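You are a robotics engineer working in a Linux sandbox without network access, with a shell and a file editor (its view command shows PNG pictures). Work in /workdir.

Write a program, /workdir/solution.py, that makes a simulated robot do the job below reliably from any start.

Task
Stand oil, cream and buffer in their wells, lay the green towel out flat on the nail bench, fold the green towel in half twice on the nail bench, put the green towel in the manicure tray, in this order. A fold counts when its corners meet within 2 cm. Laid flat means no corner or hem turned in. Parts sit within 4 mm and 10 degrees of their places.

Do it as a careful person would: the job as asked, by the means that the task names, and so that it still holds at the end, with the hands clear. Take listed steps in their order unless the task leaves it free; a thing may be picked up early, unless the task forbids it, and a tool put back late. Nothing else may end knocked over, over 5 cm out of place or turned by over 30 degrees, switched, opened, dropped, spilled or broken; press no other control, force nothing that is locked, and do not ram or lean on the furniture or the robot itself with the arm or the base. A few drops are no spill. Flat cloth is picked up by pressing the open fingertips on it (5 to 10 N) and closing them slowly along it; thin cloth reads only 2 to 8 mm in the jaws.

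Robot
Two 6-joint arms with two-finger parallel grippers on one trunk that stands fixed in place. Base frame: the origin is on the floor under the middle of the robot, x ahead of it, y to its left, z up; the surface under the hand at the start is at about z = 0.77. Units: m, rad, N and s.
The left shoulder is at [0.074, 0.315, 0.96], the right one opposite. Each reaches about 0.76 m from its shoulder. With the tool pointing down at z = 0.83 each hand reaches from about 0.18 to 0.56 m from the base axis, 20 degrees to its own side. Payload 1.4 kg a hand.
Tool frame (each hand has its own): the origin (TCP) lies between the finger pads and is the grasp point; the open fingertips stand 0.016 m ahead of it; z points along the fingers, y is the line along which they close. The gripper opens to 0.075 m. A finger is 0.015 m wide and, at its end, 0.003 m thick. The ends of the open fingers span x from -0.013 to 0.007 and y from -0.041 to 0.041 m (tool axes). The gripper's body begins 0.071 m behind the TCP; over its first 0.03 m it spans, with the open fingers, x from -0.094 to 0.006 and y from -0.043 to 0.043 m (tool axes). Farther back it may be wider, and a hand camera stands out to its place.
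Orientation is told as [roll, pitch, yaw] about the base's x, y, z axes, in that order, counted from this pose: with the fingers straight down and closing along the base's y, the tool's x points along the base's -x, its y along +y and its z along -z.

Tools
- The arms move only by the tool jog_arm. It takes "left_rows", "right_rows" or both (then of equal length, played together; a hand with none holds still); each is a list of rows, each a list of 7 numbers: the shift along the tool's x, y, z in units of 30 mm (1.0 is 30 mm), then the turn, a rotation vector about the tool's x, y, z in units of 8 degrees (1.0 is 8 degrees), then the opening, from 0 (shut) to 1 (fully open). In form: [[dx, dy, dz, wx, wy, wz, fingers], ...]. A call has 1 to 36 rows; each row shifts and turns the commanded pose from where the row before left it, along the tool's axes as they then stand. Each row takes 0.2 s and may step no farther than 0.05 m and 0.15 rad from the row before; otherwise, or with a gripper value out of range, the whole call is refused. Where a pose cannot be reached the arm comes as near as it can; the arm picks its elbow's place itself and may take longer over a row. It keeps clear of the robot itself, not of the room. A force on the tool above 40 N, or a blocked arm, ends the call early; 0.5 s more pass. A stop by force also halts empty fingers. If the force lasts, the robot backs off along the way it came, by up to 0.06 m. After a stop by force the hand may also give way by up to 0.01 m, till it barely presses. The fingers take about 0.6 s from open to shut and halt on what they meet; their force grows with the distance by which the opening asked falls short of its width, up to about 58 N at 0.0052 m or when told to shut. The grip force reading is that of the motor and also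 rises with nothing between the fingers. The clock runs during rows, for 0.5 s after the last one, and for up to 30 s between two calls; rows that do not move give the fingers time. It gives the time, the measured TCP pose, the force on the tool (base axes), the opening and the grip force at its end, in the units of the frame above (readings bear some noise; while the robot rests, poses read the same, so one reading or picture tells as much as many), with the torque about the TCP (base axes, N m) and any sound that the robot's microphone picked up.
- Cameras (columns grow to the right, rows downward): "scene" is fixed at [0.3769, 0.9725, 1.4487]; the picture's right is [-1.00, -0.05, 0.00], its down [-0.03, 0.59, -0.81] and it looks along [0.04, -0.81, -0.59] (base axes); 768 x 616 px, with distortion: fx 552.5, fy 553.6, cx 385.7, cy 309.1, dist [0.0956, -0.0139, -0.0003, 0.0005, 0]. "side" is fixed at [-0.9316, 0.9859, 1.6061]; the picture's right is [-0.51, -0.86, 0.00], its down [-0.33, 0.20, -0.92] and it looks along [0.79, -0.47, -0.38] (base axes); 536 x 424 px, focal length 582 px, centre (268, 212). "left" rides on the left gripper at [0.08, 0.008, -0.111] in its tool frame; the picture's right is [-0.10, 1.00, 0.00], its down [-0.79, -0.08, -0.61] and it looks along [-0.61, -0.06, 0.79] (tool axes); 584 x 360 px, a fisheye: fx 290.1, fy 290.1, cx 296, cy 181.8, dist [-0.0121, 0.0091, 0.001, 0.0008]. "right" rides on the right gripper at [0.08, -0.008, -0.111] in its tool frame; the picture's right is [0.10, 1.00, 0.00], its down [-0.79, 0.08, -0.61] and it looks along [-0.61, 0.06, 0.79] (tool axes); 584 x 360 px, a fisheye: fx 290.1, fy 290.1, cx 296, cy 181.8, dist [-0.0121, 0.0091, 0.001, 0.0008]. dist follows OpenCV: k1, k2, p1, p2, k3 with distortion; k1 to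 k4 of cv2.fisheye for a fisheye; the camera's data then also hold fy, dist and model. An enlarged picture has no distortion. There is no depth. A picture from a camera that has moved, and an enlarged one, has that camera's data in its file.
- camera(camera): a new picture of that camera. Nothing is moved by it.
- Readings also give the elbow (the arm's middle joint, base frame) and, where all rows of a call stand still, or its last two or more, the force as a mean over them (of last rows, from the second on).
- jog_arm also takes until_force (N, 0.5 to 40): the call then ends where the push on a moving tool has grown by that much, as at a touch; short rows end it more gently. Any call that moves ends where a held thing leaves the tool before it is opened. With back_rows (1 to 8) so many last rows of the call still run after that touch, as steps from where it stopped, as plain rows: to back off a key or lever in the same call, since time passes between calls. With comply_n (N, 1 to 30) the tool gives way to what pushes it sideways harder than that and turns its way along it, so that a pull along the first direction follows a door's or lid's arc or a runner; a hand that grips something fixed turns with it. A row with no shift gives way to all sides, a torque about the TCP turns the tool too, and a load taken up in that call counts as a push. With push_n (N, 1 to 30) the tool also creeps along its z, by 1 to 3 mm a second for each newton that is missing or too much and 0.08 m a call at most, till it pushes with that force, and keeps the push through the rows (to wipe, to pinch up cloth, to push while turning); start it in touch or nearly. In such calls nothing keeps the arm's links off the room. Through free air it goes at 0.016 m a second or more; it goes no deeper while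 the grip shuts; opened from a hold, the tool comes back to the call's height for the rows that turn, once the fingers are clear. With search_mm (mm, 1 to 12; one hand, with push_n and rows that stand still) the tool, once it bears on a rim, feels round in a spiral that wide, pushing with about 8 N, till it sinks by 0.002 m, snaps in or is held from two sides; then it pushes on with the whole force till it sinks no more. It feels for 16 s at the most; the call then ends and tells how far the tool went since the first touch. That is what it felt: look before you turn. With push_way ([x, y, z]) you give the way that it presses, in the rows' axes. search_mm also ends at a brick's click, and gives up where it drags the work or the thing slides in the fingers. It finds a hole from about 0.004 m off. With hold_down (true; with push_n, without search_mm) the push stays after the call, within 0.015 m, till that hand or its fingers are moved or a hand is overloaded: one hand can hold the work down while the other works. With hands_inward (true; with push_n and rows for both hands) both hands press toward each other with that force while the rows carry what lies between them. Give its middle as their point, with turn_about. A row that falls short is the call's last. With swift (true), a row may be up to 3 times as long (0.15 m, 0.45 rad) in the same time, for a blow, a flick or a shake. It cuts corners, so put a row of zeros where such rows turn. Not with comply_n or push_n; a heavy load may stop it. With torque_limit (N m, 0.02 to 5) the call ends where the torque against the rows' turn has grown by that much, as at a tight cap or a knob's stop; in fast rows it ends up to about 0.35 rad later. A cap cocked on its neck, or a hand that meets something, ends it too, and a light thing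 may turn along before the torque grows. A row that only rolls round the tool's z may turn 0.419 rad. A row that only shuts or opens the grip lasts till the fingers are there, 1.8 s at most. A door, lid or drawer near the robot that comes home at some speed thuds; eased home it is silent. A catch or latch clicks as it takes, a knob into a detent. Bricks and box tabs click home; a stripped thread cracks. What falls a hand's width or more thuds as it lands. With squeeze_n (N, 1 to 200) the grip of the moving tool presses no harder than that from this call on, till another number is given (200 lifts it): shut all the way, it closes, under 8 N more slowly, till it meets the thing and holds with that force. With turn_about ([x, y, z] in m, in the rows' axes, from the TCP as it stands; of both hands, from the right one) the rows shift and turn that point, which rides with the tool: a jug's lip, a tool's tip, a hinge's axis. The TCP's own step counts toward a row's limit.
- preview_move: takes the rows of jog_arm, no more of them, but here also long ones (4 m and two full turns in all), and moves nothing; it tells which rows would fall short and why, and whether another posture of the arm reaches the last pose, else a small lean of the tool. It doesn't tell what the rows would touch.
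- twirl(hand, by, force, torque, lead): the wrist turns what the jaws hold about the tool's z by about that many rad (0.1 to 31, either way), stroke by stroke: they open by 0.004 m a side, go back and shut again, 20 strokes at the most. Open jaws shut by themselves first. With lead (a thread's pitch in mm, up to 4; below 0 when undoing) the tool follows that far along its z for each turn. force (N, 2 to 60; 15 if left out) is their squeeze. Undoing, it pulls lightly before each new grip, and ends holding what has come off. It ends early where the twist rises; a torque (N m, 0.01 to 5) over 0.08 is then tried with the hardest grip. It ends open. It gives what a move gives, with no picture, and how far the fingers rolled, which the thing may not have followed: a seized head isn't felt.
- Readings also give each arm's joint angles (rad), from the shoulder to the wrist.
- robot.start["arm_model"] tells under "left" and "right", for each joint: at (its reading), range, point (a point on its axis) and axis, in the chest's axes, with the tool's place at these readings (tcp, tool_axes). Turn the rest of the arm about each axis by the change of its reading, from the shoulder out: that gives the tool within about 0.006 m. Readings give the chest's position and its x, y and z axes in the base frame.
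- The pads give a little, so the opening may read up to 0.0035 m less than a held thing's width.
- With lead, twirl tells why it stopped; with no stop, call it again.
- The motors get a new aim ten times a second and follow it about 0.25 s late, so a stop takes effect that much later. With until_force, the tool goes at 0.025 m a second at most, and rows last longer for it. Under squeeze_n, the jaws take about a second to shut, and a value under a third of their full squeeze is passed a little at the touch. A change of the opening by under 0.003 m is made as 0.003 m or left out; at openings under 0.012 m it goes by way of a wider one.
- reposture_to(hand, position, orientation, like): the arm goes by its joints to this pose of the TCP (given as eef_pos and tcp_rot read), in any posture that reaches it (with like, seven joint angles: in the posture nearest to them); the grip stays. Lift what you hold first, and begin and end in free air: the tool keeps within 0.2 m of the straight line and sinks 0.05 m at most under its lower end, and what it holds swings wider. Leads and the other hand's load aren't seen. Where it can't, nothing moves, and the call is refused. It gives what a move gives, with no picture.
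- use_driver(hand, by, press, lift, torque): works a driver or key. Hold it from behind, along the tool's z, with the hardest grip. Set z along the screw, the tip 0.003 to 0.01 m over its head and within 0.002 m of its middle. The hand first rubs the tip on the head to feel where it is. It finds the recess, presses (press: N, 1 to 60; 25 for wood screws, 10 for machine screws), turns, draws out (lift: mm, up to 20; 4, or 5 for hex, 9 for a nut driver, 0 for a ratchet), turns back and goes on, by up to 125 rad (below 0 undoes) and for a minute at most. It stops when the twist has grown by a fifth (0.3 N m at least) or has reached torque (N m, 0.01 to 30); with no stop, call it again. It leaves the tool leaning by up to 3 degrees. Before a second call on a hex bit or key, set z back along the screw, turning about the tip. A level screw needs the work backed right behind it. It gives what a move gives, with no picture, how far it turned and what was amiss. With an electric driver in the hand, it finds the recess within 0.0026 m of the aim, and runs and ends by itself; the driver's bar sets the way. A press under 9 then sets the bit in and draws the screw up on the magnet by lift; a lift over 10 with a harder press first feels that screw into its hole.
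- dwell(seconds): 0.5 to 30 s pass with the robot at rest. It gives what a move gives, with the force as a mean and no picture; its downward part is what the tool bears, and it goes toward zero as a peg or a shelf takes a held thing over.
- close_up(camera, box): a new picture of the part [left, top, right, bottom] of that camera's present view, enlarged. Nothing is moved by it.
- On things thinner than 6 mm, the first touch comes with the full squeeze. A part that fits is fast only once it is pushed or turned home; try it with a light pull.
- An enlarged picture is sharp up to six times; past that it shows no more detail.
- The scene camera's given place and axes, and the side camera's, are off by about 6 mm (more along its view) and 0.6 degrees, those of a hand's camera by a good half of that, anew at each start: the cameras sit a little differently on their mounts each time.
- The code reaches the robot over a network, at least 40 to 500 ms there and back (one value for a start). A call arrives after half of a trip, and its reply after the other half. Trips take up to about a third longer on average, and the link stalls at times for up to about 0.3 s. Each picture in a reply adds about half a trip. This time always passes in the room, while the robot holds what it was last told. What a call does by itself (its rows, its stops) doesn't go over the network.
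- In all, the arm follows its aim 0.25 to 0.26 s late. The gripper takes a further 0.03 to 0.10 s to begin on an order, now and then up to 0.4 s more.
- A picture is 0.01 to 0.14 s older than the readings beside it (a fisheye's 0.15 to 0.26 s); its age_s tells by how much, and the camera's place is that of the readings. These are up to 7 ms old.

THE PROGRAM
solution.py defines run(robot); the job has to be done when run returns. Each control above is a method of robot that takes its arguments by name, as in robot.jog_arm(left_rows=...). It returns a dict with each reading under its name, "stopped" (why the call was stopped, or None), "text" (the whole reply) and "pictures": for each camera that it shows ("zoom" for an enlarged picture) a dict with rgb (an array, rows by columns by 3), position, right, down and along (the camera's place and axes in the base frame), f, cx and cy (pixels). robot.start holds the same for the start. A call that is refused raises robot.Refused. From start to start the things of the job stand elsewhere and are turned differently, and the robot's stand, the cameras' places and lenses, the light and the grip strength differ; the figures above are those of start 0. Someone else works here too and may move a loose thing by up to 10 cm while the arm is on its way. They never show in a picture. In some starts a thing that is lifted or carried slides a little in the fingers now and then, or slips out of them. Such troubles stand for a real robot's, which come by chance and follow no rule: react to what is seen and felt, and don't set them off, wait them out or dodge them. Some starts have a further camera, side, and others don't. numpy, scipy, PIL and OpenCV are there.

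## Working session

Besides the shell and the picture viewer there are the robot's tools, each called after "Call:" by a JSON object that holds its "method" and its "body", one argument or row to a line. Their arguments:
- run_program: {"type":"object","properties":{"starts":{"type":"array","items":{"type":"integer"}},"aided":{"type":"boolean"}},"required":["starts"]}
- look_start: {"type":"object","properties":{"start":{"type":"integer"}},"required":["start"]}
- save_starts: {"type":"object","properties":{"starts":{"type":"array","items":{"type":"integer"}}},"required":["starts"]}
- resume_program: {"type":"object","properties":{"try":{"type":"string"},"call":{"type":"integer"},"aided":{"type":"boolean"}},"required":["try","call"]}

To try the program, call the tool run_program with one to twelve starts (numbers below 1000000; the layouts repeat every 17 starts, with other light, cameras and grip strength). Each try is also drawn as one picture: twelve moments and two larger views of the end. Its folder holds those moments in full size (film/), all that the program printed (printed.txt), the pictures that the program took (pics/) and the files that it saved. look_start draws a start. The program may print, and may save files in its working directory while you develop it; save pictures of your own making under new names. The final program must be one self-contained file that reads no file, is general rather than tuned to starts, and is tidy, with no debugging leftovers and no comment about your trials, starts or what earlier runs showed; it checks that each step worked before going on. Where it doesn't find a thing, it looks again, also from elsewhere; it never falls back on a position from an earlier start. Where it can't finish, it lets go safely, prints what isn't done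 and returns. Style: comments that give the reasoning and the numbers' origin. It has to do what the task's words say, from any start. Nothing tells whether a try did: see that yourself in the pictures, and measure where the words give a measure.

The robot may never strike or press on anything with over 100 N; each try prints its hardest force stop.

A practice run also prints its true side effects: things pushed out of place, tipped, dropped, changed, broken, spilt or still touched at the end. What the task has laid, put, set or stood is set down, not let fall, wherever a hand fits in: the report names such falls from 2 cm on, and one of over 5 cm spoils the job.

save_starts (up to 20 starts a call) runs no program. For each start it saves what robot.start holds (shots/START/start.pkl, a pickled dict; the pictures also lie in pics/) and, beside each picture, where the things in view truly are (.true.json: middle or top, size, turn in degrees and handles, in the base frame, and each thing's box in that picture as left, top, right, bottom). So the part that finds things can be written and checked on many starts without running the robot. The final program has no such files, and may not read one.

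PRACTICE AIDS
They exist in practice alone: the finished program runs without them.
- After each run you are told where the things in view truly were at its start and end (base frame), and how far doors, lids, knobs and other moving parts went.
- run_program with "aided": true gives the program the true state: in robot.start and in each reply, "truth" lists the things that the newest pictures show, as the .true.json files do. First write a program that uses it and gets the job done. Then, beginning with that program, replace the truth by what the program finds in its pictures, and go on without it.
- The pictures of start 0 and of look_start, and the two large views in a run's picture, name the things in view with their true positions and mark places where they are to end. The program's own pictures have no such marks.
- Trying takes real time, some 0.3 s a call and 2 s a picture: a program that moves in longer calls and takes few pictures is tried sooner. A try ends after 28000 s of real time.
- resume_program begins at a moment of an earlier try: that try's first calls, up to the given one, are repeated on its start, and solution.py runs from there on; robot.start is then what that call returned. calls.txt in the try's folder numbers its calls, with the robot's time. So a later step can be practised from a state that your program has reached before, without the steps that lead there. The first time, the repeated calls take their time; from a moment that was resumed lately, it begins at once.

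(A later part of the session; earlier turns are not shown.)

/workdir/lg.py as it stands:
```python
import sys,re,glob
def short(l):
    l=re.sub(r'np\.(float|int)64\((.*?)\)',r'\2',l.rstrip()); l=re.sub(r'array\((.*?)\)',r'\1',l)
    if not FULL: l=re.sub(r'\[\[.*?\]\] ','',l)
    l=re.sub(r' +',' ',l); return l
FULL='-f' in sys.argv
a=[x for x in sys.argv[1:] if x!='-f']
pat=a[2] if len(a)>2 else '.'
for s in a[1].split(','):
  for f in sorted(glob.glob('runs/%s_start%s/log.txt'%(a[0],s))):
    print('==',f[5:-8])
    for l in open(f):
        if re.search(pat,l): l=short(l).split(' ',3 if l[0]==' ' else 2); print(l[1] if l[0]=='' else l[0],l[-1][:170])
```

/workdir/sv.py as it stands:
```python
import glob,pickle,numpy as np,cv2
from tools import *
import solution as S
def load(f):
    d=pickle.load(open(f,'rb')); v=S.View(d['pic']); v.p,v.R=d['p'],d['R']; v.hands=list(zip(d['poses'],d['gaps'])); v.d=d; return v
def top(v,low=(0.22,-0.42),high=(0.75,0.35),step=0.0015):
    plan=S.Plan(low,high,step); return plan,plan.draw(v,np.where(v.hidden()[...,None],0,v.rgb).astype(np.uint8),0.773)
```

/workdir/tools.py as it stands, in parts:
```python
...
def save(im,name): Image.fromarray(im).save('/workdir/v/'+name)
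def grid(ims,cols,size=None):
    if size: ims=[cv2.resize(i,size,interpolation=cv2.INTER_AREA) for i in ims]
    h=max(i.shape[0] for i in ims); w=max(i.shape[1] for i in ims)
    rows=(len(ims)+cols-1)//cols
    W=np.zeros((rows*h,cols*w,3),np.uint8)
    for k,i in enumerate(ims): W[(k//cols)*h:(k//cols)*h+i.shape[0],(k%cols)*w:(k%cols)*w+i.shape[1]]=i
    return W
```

Call:
{"method": "run_program", "body": {
  "starts": [0,1,2,10],
  "aided": true
}}

```text
start 0: the program ran to its end; ended at 100 s after 41 calls; force stops 0; side effects: none; picture: runs/012_start0/film.png
truly, at the start (base frame, m): manicure tray middle [0.47, 0.443, 0.781], turned 4.0 degrees; cuticle oil middle [0.549, 0.388, 0.817], turned 14.0 degrees; hand cream middle [0.403, 0.394, 0.799], turned -11.0 degrees; nail buffer middle [0.48, 0.368, 0.821], turned 16.0 degrees; green towel middle [0.426, -0.219, 0.792], its own corners [[0.457, -0.149, 0.773], [0.317, -0.203, 0.773], [0.344, -0.318, 0.773], [0.535, -0.262, 0.842]], 26% lying open; nail bench top [0.522, 0.065, 0.77], turned -90.0 degrees; manicure tray top [0.472, 0.413, 0.776], turned 4.0 degrees; dust extractor switch middle [0.531, -0.44, 0.799], turned to -18.0 degrees (shut -18.0, open 18.0); dust extractor drawer middle [0.611, -0.305, 0.789], slid to -0.0 (shut 0.0, open 0.16); dust filter middle [0.622, -0.305, 0.798], turned -90.0 degrees; worn gel swatch middle [0.642, -0.305, 0.847], turned -90.0 degrees; pink t-shirt middle [0.459, -0.559, 0.803], its own corners (two of the hem, then the upper outer ends) [[0.45, -0.479, 0.771], [0.461, -0.55, 0.771], [0.359, -0.607, 0.771], [0.531, -0.503, 0.771]], the middle of its top edge [0.435, -0.644, 0.775], 20% lying open; dust extractor middle [0.642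, -0.335, 0.807], turned -90.0 degrees; nail drill switch middle [0.654, -0.615, 0.87], slid to -0.0 (shut 0.0, open 0.012); nail drill middle [0.67, -0.615, 0.878], turned -90.0 degrees; nail drill dock middle [0.662, -0.615, 0.802], turned -90.0 degrees
truly, at the end (base frame, m): manicure tray middle [0.47, 0.443, 0.781], turned 4.0 degrees; cuticle oil middle [0.549, 0.388, 0.817], turned 14.0 degrees; hand cream middle [0.403, 0.394, 0.799], turned -11.0 degrees; nail buffer middle [0.48, 0.368, 0.821], turned 16.0 degrees; green towel middle [0.426, -0.219, 0.792], its own corners [[0.457, -0.149, 0.773], [0.317, -0.203, 0.773], [0.344, -0.318, 0.773], [0.535, -0.262, 0.842]], 26% lying open; nail bench top [0.522, 0.065, 0.77], turned -90.0 degrees; manicure tray top [0.472, 0.413, 0.776], turned 4.0 degrees; make-up mirror switch middle [0.642, 0.415, 0.811], turned to -18.0 degrees (shut -18.0, open 18.0); make-up mirror middle [0.682, 0.505, 0.995], turned -90.0 degrees; remover dispenser middle [0.792, 0.245, 0.817], turned -90.0 degrees; pink t-shirt middle [0.459, -0.559, 0.803], its own corners (two of the hem, then the upper outer ends) [[0.45, -0.479, 0.771], [0.461, -0.55, 0.771], [0.359, -0.607, 0.771], [0.531, -0.503, 0.771]], the middle of its top edge [0.435, -0.644, 0.775], 20% lying open; dust extractor switch middle [0.531, -0.44, 0.799], turned to -18.0 degrees (shut -18.0, open 18.0); blank swatch middle [0.402, -0.785, 0.777], turned -90.0 degrees; painted swatch middle [0.792, 0.065, 0.777], turned -90.0 degrees
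truly, parts that move: dust extractor switch turns from -18 (shut) to 18 (open) degrees: -18 at the start, -18 to -18 on the way, -18 at the end; dust extractor drawer slides from 0 (shut) to 160 (open) mm: -0 at the start, -0 to -0 on the way, -0 at the end; nail drill switch slides from 0 (shut) to 12 (open) mm: -0 at the start, -0 to -0 on the way, -0 at the end; make-up mirror switch turns from -18 (shut) to 18 (open) degrees: -18 at the start, -18 to -18 on the way, -18 at the end
trouble the oil does not stand in its well

start 1: the program ran to its end; ended at 251 s after 121 calls; force stops 0; side effects: wj buffer on the floor; picture: runs/012_start1/film.png
truly, at the start (base frame, m): manicure tray middle [0.469, 0.364, 0.781], turned 91.0 degrees; cuticle oil middle [0.528, 0.44, 0.817], turned 101.0 degrees; hand cream middle [0.515, 0.295, 0.799], turned 76.0 degrees; nail buffer middle [0.544, 0.37, 0.821], turned 103.0 degrees; green towel middle [0.411, -0.439, 0.797], its own corners [[0.45, -0.378, 0.773], [0.304, -0.426, 0.773], [0.338, -0.396, 0.825], [0.535, -0.52, 0.805]], 22% lying open; nail bench top [0.522, -0.085, 0.77], turned -90.0 degrees; manicure tray top [0.499, 0.365, 0.776], turned 91.0 degrees; wax pot middle [0.432, 0.69, 0.804], turned -90.0 degrees; make-up mirror middle [0.682, 0.355, 0.995], turned -90.0 degrees
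truly, at the end (base frame, m): manicure tray middle [0.47, 0.363, 0.781], turned 91.0 degrees; cuticle oil middle [0.366, 0.276, 0.817], turned 141.0 degrees; hand cream middle [0.365, 0.361, 0.799], turned 179.0 degrees; nail buffer middle [-0.068, 0.416, 0.012], turned -36.0 degrees; green towel middle [0.411, -0.439, 0.797], its own corners [[0.45, -0.378, 0.773], [0.304, -0.426, 0.773], [0.338, -0.396, 0.825], [0.535, -0.52, 0.805]], 22% lying open; nail bench top [0.522, -0.085, 0.77], turned -90.0 degrees; manicure tray top [0.5, 0.364, 0.776], turned 91.0 degrees; make-up mirror middle [0.682, 0.355, 0.995], turned -90.0 degrees; wax pot middle [0.432, 0.69, 0.804], turned -90.0 degrees; wax heater dial middle [0.551, 0.757, 0.81], turned to 0.0 degrees (shut 0.0, open 180.0); make-up mirror switch middle [0.643, 0.265, 0.811], turned to -18.0 degrees (shut -18.0, open 18.0); wax heater middle [0.648, 0.735, 0.817], turned -90.0 degrees; pink t-shirt middle [0.459, -0.709, 0.803], its own corners (two of the hem, then the upper outer ends) [[0.45, -0.629, 0.771], [0.46, -0.701, 0.771], [0.359, -0.757, 0.771], [0.531, -0.653, 0.771]], the middle of its top edge [0.434, -0.794, 0.775], 20% lying open; dust extractor switch middle [0.531, -0.59, 0.799], turned to -18.0 degrees (shut -18.0, open 18.0)
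truly, parts that move: dust extractor switch turns from -18 (shut) to 18 (open) degrees: -18 at the start, -18 to -18 on the way, -18 at the end; make-up mirror switch turns from -18 (shut) to 18 (open) degrees: -18 at the start, -18 to -18 on the way, -18 at the end; wax heater dial turns from 0 (shut) to 180 (open) degrees: 0 at the start, 0 to 0 on the way, 0 at the end; nail cupboard left door turns from 0 (shut) to 100 (open) degrees: 0 at the start, 0 to 0 on the way, 0 at the end
trouble the buffer does not stand in its well

start 2: the program ran to its end; ended at 103 s after 42 calls; force stops 0; side effects: none; picture: runs/012_start2/film.png
truly, at the start (base frame, m): manicure tray middle [0.467, 0.395, 0.781], turned -90.0 degrees; cuticle oil middle [0.407, 0.32, 0.817], turned -80.0 degrees; hand cream middle [0.422, 0.465, 0.799], turned -105.0 degrees; nail buffer middle [0.392, 0.39, 0.821], turned -78.0 degrees; green towel middle [0.424, -0.235, 0.8], its own corners [[0.449, -0.172, 0.773], [0.315, -0.236, 0.773], [0.334, -0.213, 0.816], [0.54, -0.27, 0.845]], 21% lying open; nail bench top [0.522, 0.065, 0.77], turned -90.0 degrees; manicure tray top [0.437, 0.395, 0.776], turned -90.0 degrees
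truly, at the end (base frame, m): manicure tray middle [0.467, 0.395, 0.781], turned -90.0 degrees; cuticle oil middle [0.407, 0.32, 0.817], turned -80.0 degrees; hand cream middle [0.422, 0.465, 0.799], turned -105.0 degrees; nail buffer middle [0.392, 0.39, 0.821], turned -78.0 degrees; green towel middle [0.424, -0.235, 0.8], its own corners [[0.449, -0.172, 0.773], [0.315, -0.236, 0.773], [0.334, -0.213, 0.816], [0.54, -0.27, 0.845]], 21% lying open; nail bench top [0.522, 0.065, 0.77], turned -90.0 degrees; manicure tray top [0.437, 0.395, 0.776], turned -90.0 degrees; make-up mirror switch middle [0.643, 0.415, 0.811], turned to -18.0 degrees (shut -18.0, open 18.0); pink t-shirt middle [0.458, -0.559, 0.803], its own corners (two of the hem, then the upper outer ends) [[0.45, -0.479, 0.771], [0.46, -0.551, 0.771], [0.359, -0.607, 0.771], [0.531, -0.503, 0.771]], the middle of its top edge [0.434, -0.644, 0.775], 20% lying open; make-up mirror middle [0.682, 0.505, 0.995], turned -90.0 degrees; dust extractor switch middle [0.531, -0.44, 0.799], turned to -18.0 degrees (shut -18.0, open 18.0); blank swatch middle [0.402, -0.785, 0.777], turned -90.0 degrees; remover dispenser middle [0.792, 0.245, 0.817], turned -90.0 degrees; make-up mirror cord middle [0.795, 0.457, 0.788]
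truly, parts that move: dust extractor switch turns from -18 (shut) to 18 (open) degrees: -18 at the start, -18 to -18 on the way, -18 at the end; make-up mirror switch turns from -18 (shut) to 18 (open) degrees: -18 at the start, -18 to -18 on the way, -18 at the end
trouble the oil does not stand in its well

start 10: the program ran to its end; ended at 150 s after 61 calls; force stops 0; side effects: none; picture: runs/012_start10/film.png
truly, at the start (base frame, m): manicure tray middle [0.561, 0.281, 0.781], turned -89.0 degrees; cuticle oil middle [0.503, 0.205, 0.817], turned -79.0 degrees; hand cream middle [0.515, 0.35, 0.799], turned -104.0 degrees; nail buffer middle [0.487, 0.274, 0.821], turned -77.0 degrees; green towel middle [0.508, -0.331, 0.798], its own corners [[0.554, -0.277, 0.773], [0.403, -0.32, 0.773], [0.422, -0.305, 0.813], [0.614, -0.394, 0.825]], 20% lying open; nail bench top [0.622, -0.035, 0.77], turned -90.0 degrees; manicure tray top [0.531, 0.28, 0.776], turned -89.0 degrees
truly, at the end (base frame, m): manicure tray middle [0.535, 0.279, 0.781], turned -84.0 degrees; cuticle oil middle [0.639, 0.388, 0.833], turned -172.0 degrees; hand cream middle [0.483, 0.344, 0.799], turned -99.0 degrees; nail buffer middle [0.461, 0.266, 0.821], turned -72.0 degrees; green towel middle [0.508, -0.331, 0.798], its own corners [[0.554, -0.277, 0.773], [0.403, -0.32, 0.773], [0.422, -0.305, 0.813], [0.614, -0.394, 0.825]], 20% lying open; nail bench top [0.622, -0.035, 0.77], turned -90.0 degrees; manicure tray top [0.505, 0.276, 0.776], turned -84.0 degrees; make-up mirror middle [0.782, 0.405, 0.995], turned -90.0 degrees; make-up mirror switch middle [0.743, 0.315, 0.811], turned to -18.0 degrees (shut -18.0, open 18.0); make-up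 mirror cord middle [0.895, 0.357, 0.788]; remover dispenser middle [0.892, 0.145, 0.817], turned -90.0 degrees; wax pot middle [0.532, 0.74, 0.804], turned -90.0 degrees; wax heater middle [0.748, 0.785, 0.817], turned -90.0 degrees; wax heater dial middle [0.651, 0.807, 0.81], turned to 0.0 degrees (shut 0.0, open 180.0); pink t-shirt middle [0.558, -0.659, 0.803], its own corners (two of the hem, then the upper outer ends) [[0.55, -0.579, 0.771], [0.56, -0.651, 0.771], [0.459, -0.707, 0.771], [0.631, -0.603, 0.771]], the middle of its top edge [0.534, -0.744, 0.775], 20% lying open; wax heater plug middle [0.94, 0.705, 0.875], turned -90.0 degrees
truly, parts that move: make-up mirror switch turns from -18 (shut) to 18 (open) degrees: -18 at the start, -18 to -18 on the way, -18 at the end; wax heater dial turns from 0 (shut) to 180 (open) degrees: 0 at the start, 0 to 0 on the way, 0 at the end
trouble the oil does not stand in its well
```

```bash
cd /workdir && sed -i 's/\[:170\]/[:230]/' lg.py && python3 lg.py 012 0,2 'bench|survey|lost|plan|tray' | head -24;  python3 lg.py 012 1,10 '^(?!.* cal )' | cut -c1-260 | head -110
```

```text
== 012_start0
2.9 #2 tray [468. 434. 792.] 4 support 0.72
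42.0 #18 bench edge -1.6 middle -27.2 mirror -1.2 gauge -1.0
42.0 #19 tray 448 [ 1.5 -0.7 0. ] -0.04
42.0 #19 survey [('oil', 0.5, [0.5, -0.4, 0.0]), ('cream', 0.68, [0.1, -0.9, 0.0]), ('buffer', 0.9, [0.2, -0.2, 0.0, 0.5])]
42.0 #19 plan oil score 15.5 [30. 10. 40.] lift 24.0
49.5 #21 lost: the oil is not where it was
53.4 #23 tray 444 [ 1.5 -0.7 0. ] -0.04
53.4 #23 survey [('oil', 0.51, [0.4, -0.5, 0.0]), ('cream', 0.78, [0.1, -0.9, 0.0]), ('buffer', 0.88, [0.2, -0.1, 0.0, 0.4])]
53.4 #23 plan oil score 15.5 [30. 10. 40.] lift 24.0
59.4 #25 lost: the oil is not where it was
63.2 #27 tray 440 [ 1.5 -0.7 0. ] -0.04
63.2 #27 survey [('oil', 0.48, [0.5, -0.3, 0.0]), ('cream', 0.73, [0.2, -1.5, 0.0]), ('buffer', 0.89, [0.2, -0.1, 0.0, 0.6])]
63.2 #27 plan oil score 15.5 [30. 10. 40.] lift 24.0
69.4 #29 lost: the oil is not where it was
73.3 #31 tray 438 [ 1.5 -0.7 0. ] -0.05
73.3 #31 survey [('oil', 0.52, [0.3, -0.4, 0.0]), ('cream', 0.72, [0.1, -0.8, 0.0]), ('buffer', 0.9, [0.2, -0.1, 0.0, 0.5])]
73.3 #31 plan oil score 15.5 [30. 10. 40.] lift 24.0
79.2 #33 lost: the oil is not where it was
83.0 #35 tray 439 [ 1.5 -0.7 0. ] -0.04
83.0 #35 survey [('oil', 0.5, [0.5, -0.4, 0.0]), ('cream', 0.78, [0.1, -0.8, 0.0]), ('buffer', 0.88, [0.2, 0.0, 0.0, 0.4])]
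83.0 #35 plan oil score 15.5 [30. 10. 40.] lift 24.0
89.1 #37 lost: the oil is not where it was
93.0 #39 tray 444 [ 1.5 -0.7 0. ] -0.04
== 012_start1
2.9 #2 tray [470. 376. 792.] 90 support 0.84
44.5 #18 bench edge -4.2 middle -26.9 mirror -10.9 gauge -0.1
44.5 #19 tray 461 [ 0.2 -0. 0. ] -0.0
44.5 #19 survey [('oil', 0.43, [-0.3, -0.9, 0.0]), ('cream', 0.73, [-0.1, -1.3, 0.0]), ('buffer', 0.88, [-0.4, -0.9, 0.0, -0.9])]
44.5 #19 plan oil score 17.6 [ 45. -40. 0.] lift 24.0
52.5 #21 again 0.44 [-0. 0.5 0. ] [-0.4, -0.3, 0.0]
60.8 #28 shut 28.3 at [-0.6 -0.1 -0.3] [ 0. -1. 0.1] turn [-0.4 0.2 -0.1] true-model [ 0.1 -0.2 -0. ] {'yaw': 101.0, 'tilt': 0, 'foot_top_z': [0.776, 0.858]}
69.1 #34 over [ 0.3 0.4 20.1] turn [0. 0. 0.1] true-model [-2.8 0.5 1.9] {'yaw': 141.0, 'tilt': 0, 'foot_top_z': [0.798, 0.88]}
70.9 #35 down [ 1.1 -0.2 8.2] [0.3 1.6 3.7]
72.2 #36 bottom [ 2. -0.1 -2.6] [-1.7 0.7 5.6]
78.6 #40 tray 452 [ 0.2 -0.1 0. ] -0.02
78.6 #40 survey [('oil', 0.43, [-1.2, -0.3, 0.0]), ('cream', 0.74, [-0.1, -1.4, 0.0]), ('buffer', 0.84, [-0.5, -0.9, 0.0, -0.4])]
78.6 #41 tray 454 [ 0.2 -0.1 0. ] -0.03
78.6 #41 survey [('oil', 0.44, [-1.2, -0.3, 0.0]), ('cream', 0.77, [-0.1, -1.3, 0.0]), ('buffer', 0.85, [-0.5, -0.9, 0.0, -0.6])]
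78.6 #41 plan cream score 20.0 [ 0. -90. 20.] lift 24.0
90.1 #43 again 0.74 [-1.1 1.7 0. ] [-1.2, 0.4, 0.0]
96.1 #48 shut 45.1 at [-0.5 -1.3 -0.2] [ 1.2 -0.1 0.3] turn [ 0.1 -0.2 -0.1] true-model [ 1.4 1.3 -0. ] {'yaw': 76.0, 'tilt': 0, 'foot_top_z': [0.776, 0.822]}
107.8 #54 over [ 1.2 -0.4 19.9] turn [ 0.1 -0.2 -0.1] true-model [-0.2 -1.8 -0.9] {'yaw': -174.0, 'tilt': 0, 'foot_top_z': [0.794, 0.841]}
109.6 #55 down [ 2.3 0.9 16.8] [1.2 0.1 7.2]
126.8 #57 search [ 3. -1.9 16.8] [ 4.4 6.1 10.8] time: 126.8 left_eef_pos: [0.3716, 0.3601, 0.8322] left_tcp_rot: [-0.028, -0.047, 0.325] left_contact_force: [4.4, 6.1, 10.8] left_mean force: [-0.41, 1.33, 10.18] left_moment: [-0.15, 0.
133.4 #61 tray 403 [ 0.5 -1.3 0. ] 0.13
133.4 #61 survey [('oil', 0.42, [-1.2, 0.9, 0.0]), ('cream', 0.7, [-0.0, 1.2, 0.0]), ('buffer', 0.87, [-0.5, 0.8, 0.0, -1.8])]
133.4 #62 tray 405 [ 0.5 -1.3 0. ] 0.14
133.4 #62 survey [('oil', 0.42, [-1.2, 0.8, 0.0]), ('cream', 0.68, [0.0, 1.1, 0.0]), ('buffer', 0.85, [-0.4, 0.7, 0.0, -1.8])]
133.4 #62 plan buffer score 21.4 [30. 11. 1.] lift 24.0
140.3 #64 again 0.9 [1.8 1.7 0. ] [1.4, 2.4, 0.0, -0.4]
147.3 #70 shut 24.1 at [ 0.2 -0.8 -0.2] [-0.7 0.3 0. ] turn [-0.2 0.2 -0.1] true-model [ 1.3 -6.3 -0. ] {'yaw': 101.0, 'tilt': 0, 'foot_top_z': [0.776, 0.866]}
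155.5 #76 over [ 2.3 1. 20.6] turn [ 0.3 -0.5 0.1] true-model [ 2.2 -1.7 -1.6] {'yaw': 91.0, 'tilt': 1, 'foot_top_z': [0.795, 0.885]}
157.3 #77 down [ 2.9 2.7 16.6] [-1.6 -0.8 10.2]
174.2 #79 search [ 6.4 4. 16.2] [ 3.4 -0.1 9.9] time: 174.2 left_eef_pos: [0.3677, 0.4552, 0.8482] left_tcp_rot: [0.023, -0.683, -0.042] left_contact_force: [3.4, -0.1, 9.9] left_mean force: [-1.93, -1.34, 10.55] left_moment: [-0.07, 0.
181.0 #83 tray 397 [ 0.7 -1.2 0. ] 0.11
181.0 #83 survey [('oil', 0.45, [-1.1, 0.9, 0.0]), ('cream', 0.77, [-0.9, -0.0, 0.0]), ('buffer', 0.16, [611.5, -47.4, 809.0, -42.8])]
185.4 #85 survey by hand [('oil', 0.45, [-1.1, 0.9, 0.0]), ('cream', 0.77, [-0.9, -0.0, 0.0]), ('buffer', 0.21, [611.5, -47.4, 809.0, -42.8])]
188.2 #87 survey by hand [('oil', 0.45, [-1.1, 0.9, 0.0]), ('cream', 0.77, [-0.9, -0.0, 0.0]), ('buffer', 0.0, [611.5, -47.4, 809.0, -42.8])]
192.0 #89 survey by hand [('oil', 0.45, [-1.1, 0.9, 0.0]), ('cream', 0.77, [-0.9, -0.0, 0.0]), ('buffer', 0.03, [611.5, -47.4, 809.0, -42.8])]
195.7 #91 tray 401 [ 0.7 -1.2 0. ] 0.1
195.7 #91 survey [('oil', 0.33, [-3.5, -10.1, 0.0]), ('cream', 0.71, [-1.0, 0.1, 0.0]), ('buffer', 0.15, None)]
199.9 #93 survey by hand [('oil', 0.33, [-3.5, -10.1, 0.0]), ('cream', 0.71, [-1.0, 0.1, 0.0]), ('buffer', 0.18, None)]
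202.8 #95 survey by hand [('oil', 0.33, [-3.5, -10.1, 0.0]), ('cream', 0.71, [-1.0, 0.1, 0.0]), ('buffer', 0.0, None)]
206.5 #97 survey by hand [('oil', 0.33, [-3.5, -10.1, 0.0]), ('cream', 0.71, [-1.0, 0.1, 0.0]), ('buffer', 0.05, None)]
210.2 #99 tray 398 [ 0.7 -1.2 0. ] 0.11
210.2 #99 survey [('oil', 0.44, [-1.2, 0.9, 0.0]), ('cream', 0.77, [-1.0, 0.0, 0.0]), ('buffer', 0.14, None)]
214.6 #101 survey by hand [('oil', 0.44, [-1.2, 0.9, 0.0]), ('cream', 0.77, [-1.0, 0.0, 0.0]), ('buffer', 0.08, None)]
217.6 #103 survey by hand [('oil', 0.44, [-1.2, 0.9, 0.0]), ('cream', 0.77, [-1.0, 0.0, 0.0]), ('buffer', 0.0, None)]
221.3 #105 survey by hand [('oil', 0.44, [-1.2, 0.9, 0.0]), ('cream', 0.77, [-1.0, 0.0, 0.0]), ('buffer', 0.03, None)]
225.1 #107 tray 390 [ 0.7 -1.2 0. ] 0.1
225.1 #107 survey [('oil', 0.35, [-3.5, -10.0, 0.0]), ('cream', 0.74, [-1.0, -0.3, 0.0]), ('buffer', 0.11, None)]
229.4 #109 survey by hand [('oil', 0.35, [-3.5, -10.0, 0.0]), ('cream', 0.74, [-1.0, -0.3, 0.0]), ('buffer', 0.06, None)]
232.3 #111 survey by hand [('oil', 0.35, [-3.5, -10.0, 0.0]), ('cream', 0.74, [-1.0, -0.3, 0.0]), ('buffer', 0.0, None)]
236.1 #113 survey by hand [('oil', 0.35, [-3.5, -10.0, 0.0]), ('cream', 0.74, [-1.0, -0.3, 0.0]), ('buffer', 0.03, None)]
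239.7 #115 tray 402 [ 0.8 -1.2 0. ] 0.09
239.7 #115 survey [('oil', 0.36, [-3.5, -10.1, 0.0]), ('cream', 0.82, [-1.0, -0.2, 0.0]), ('buffer', 0.17, None)]
244.1 #117 survey by hand [('oil', 0.36, [-3.5, -10.1, 0.0]), ('cream', 0.82, [-1.0, -0.2, 0.0]), ('buffer', 0.09, None)]
247.0 #119 survey by hand [('oil', 0.36, [-3.5, -10.1, 0.0]), ('cream', 0.82, [-1.0, -0.2, 0.0]), ('buffer', 0.0, None)]
250.6 #121 survey by hand [('oil', 0.36, [-3.5, -10.1, 0.0]), ('cream', 0.82, [-1.0, -0.2, 0.0]), ('buffer', 0.03, None)]
250.6 #121 TROUBLE the buffer does not stand in its well
250.6 #121 end
== 012_start10
4.5 #2 tray [564. 288. 792.] 272 support 0.75
45.4 #18 bench edge -5.1 middle -46.1 mirror -6.4 gauge 0.4
45.4 #19 tray 200 [ 5.7 22.7 0. ] -0.04
45.4 #20 tray 439 [ 0.9 -15.8 0. ] 0.0
45.4 #21 tray 460 [-0. 0.1 0. ] -0.03
45.4 #21 survey [('oil', 0.51, [5.1, 7.8, 0.0]), ('cream', 0.83, [6.1, 8.1, 0.0]), ('buffer', 0.82, [5.1, 8.0, 0.0, 2.3])]
45.4 #21 plan oil score 15.6 [ 45. 70. -20.] lift 66.0
54.3 #23 again 0.47 [-4.3 -3. 0. ] [0.8, 4.7, 0.0]
58.9 #27 shut 27.4 at [0.2 0.2 0.5] [ 1.2 -0. -0.1] turn [ 0.1 -0.1 -0.2] true-model [-0.4 -9.3 -0. ] {'yaw': -79.0, 'tilt': 1, 'foot_top_z': [0.776, 0.859]}
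70.3 #33 over [-1.1 0.6 18.5] turn [0.1 0.3 0.2] true-model [-8.1 4.7 -1.5] {'yaw': -169.0, 'tilt': 1, 'foot_top_z': [0.793, 0.876]}
72.0 #34 down [ 1.3 0.2 15.2] [-3.8 -0.1 3.7]
90.2 #36 search [20.1 4.4 14.5] [ 5.2 0.8 10.4] time: 90.2 left_eef_pos: [0.6829, 0.3803, 0.831] left_tcp_rot: [0.089, -1.025, -0.463] left_contact_force: [5.2, 0.8, 10.4] left_mean force: [1.24, -1.19, 8.86] left_moment: [-0.02, 0.31,
98.5 #40 tray 122 [-21.1 2.2 0. ] 3.51
100.1 #42 tray 326 [-4.4 -4.1 0. ] 1.26
100.1 #43 tray 340 [0. 0.1 0. ] 0.03
100.1 #43 survey [('oil', 0.59, [7.0, 19.5, -16.0]), ('cream', 0.9, [5.4, 8.7, 0.0]), ('buffer', 0.79, [4.5, 9.5, 0.0, -5.6])]
100.1 #43 plan oil score 23.1 [30. 10. 10.] lift 24.0
106.7 #45 again 0.09 [0. 0. 0.] [7.0, 19.5, -16.0]
106.7 #45 lost: the oil is not where it was
111.1 #47 tray 337 [0.1 0. 0. ] 0.03
111.1 #47 survey [('oil', 0.59, [7.0, 19.6, -16.0]), ('cream', 0.85, [5.3, 8.8, 0.0]), ('buffer', 0.8, [3.9, 9.8, 0.0, 2.0])]
111.1 #47 plan oil score 23.1 [30. 10. 10.] lift 24.0
117.5 #49 again 0.11 [0. 0. 0.] [7.0, 19.6, -16.0]
117.5 #49 lost: the oil is not where it was
122.0 #51 tray 339 [0.1 0.1 0. ] 0.02
122.0 #51 survey [('oil', 0.58, [7.0, 19.7, -16.0]), ('cream', 0.87, [5.3, 8.8, 0.0]), ('buffer', 0.8, [4.0, 9.7, 0.0, 1.9])]
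122.0 #51 plan oil score 23.1 [30. 10. 10.] lift 24.0
128.1 #53 again 0.04 [0. 0. 0.] [7.0, 19.7, -16.0]
128.1 #53 lost: the oil is not where it was
132.4 #55 tray 345 [0.1 0.1 0. ] 0.02
132.4 #55 survey [('oil', 0.61, [7.0, 19.5, -16.0]), ('cream', 0.87, [5.2, 8.9, 0.0]), ('buffer', 0.79, [3.9, 9.8, 0.0, 1.7])]
132.4 #55 plan oil score 23.1 [30. 10. 10.] lift 24.0
138.9 #57 again 0.04 [0. 0. 0.] [7.0, 19.5, -16.0]
138.9 #57 lost: the oil is not where it was
143.3 #59 tray 343 [0.1 0. 0. ] 0.04
143.3 #59 survey [('oil', 0.62, [7.1, 19.4, -16.0]), ('cream', 0.82, [5.3, 8.9, 0.0]), ('buffer', 0.81, [3.9, 9.9, 0.0, 1.4])]
143.3 #59 plan oil score 23.1 [30. 10. 10.] lift 24.0
149.2 #61 again 0.04 [0. 0. 0.] [7.1, 19.4, -16.0]
149.2 #61 lost: the oil is not where it was
149.2 #61 TROUBLE the oil does not stand in its well
149.2 #61 end
```

```bash
cd /workdir && ls runs/012_start0/*.pkl runs/012_start1/*.pkl | head -40 | tr '\n' ' '; python3 - <<'E'
from sv import *
fs=sorted(glob.glob('runs/012_start0/s*_stand.pkl'))[:1]+sorted(glob.glob('runs/012_start2/s*_stand.pkl'))[:1]+sorted(glob.glob('runs/012_start1/s*_held.pkl'))[:8]+sorted(glob.glob('runs/012_start10/s*_held.pkl'))[:2]
save(grid([load(f).rgb for f in fs],3),'a.png')
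E
grep again runs/012_start[02]/log.txt | head -3
```

```text
runs/012_start0/s001_find_tray.pkl runs/012_start0/s002_look.pkl runs/012_start0/s003_look.pkl runs/012_start0/s004_look.pkl runs/012_start0/s005_look.pkl runs/012_start0/s006_look.pkl runs/012_start0/s007_look.pkl runs/012_start0/s008_look.pkl runs/012_start0/s009_look.pkl runs/012_start0/s010_track_tray.pkl runs/012_start0/s011_stand.pkl runs/012_start0/s012_track_tray.pkl runs/012_start0/s013_stand.pkl runs/012_start0/s014_track_tray.pkl runs/012_start0/s015_stand.pkl runs/012_start0/s016_track_tray.pkl runs/012_start0/s017_stand.pkl runs/012_start0/s018_track_tray.pkl runs/012_start0/s019_stand.pkl runs/012_start0/s020_track_tray.pkl runs/012_start0/s021_stand.pkl runs/012_start1/s001_find_tray.pkl runs/012_start1/s002_look.pkl runs/012_start1/s003_look.pkl runs/012_start1/s004_look.pkl runs/012_start1/s005_look.pkl runs/012_start1/s006_look.pkl runs/012_start1/s007_look.pkl runs/012_start1/s008_look.pkl runs/012_start1/s009_look.pkl runs/012_start1/s010_track_tray.pkl runs/012_start1/s011_stand.pkl runs/012_start1/s012_held.pkl runs/012_start1/s013_held.pkl runs/012_start1/s014_track_tray.pkl runs/012_start1/s015_track_tray.pkl runs/012_start1/s016_stand.pkl runs/012_start1/s017_held.pkl runs/012_start1/s018_held.pkl runs/012_start1/s019_held.pkl runs/012_start0/log.txt:  49.5   95 #21  again 0.27 [0. 0. 0.] [np.float64(0.5), np.float64(-0.4), np.float64(0.0)]
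runs/012_start0/log.txt:  59.4  113 #25  again 0.23 [0. 0. 0.] [np.float64(0.4), np.float64(-0.5), np.float64(0.0)]
runs/012_start0/log.txt:  69.4  130 #29  again 0.3 [0. 0. 0.] [np.float64(0.5), np.float64(-0.3), np.float64(0.0)]
```

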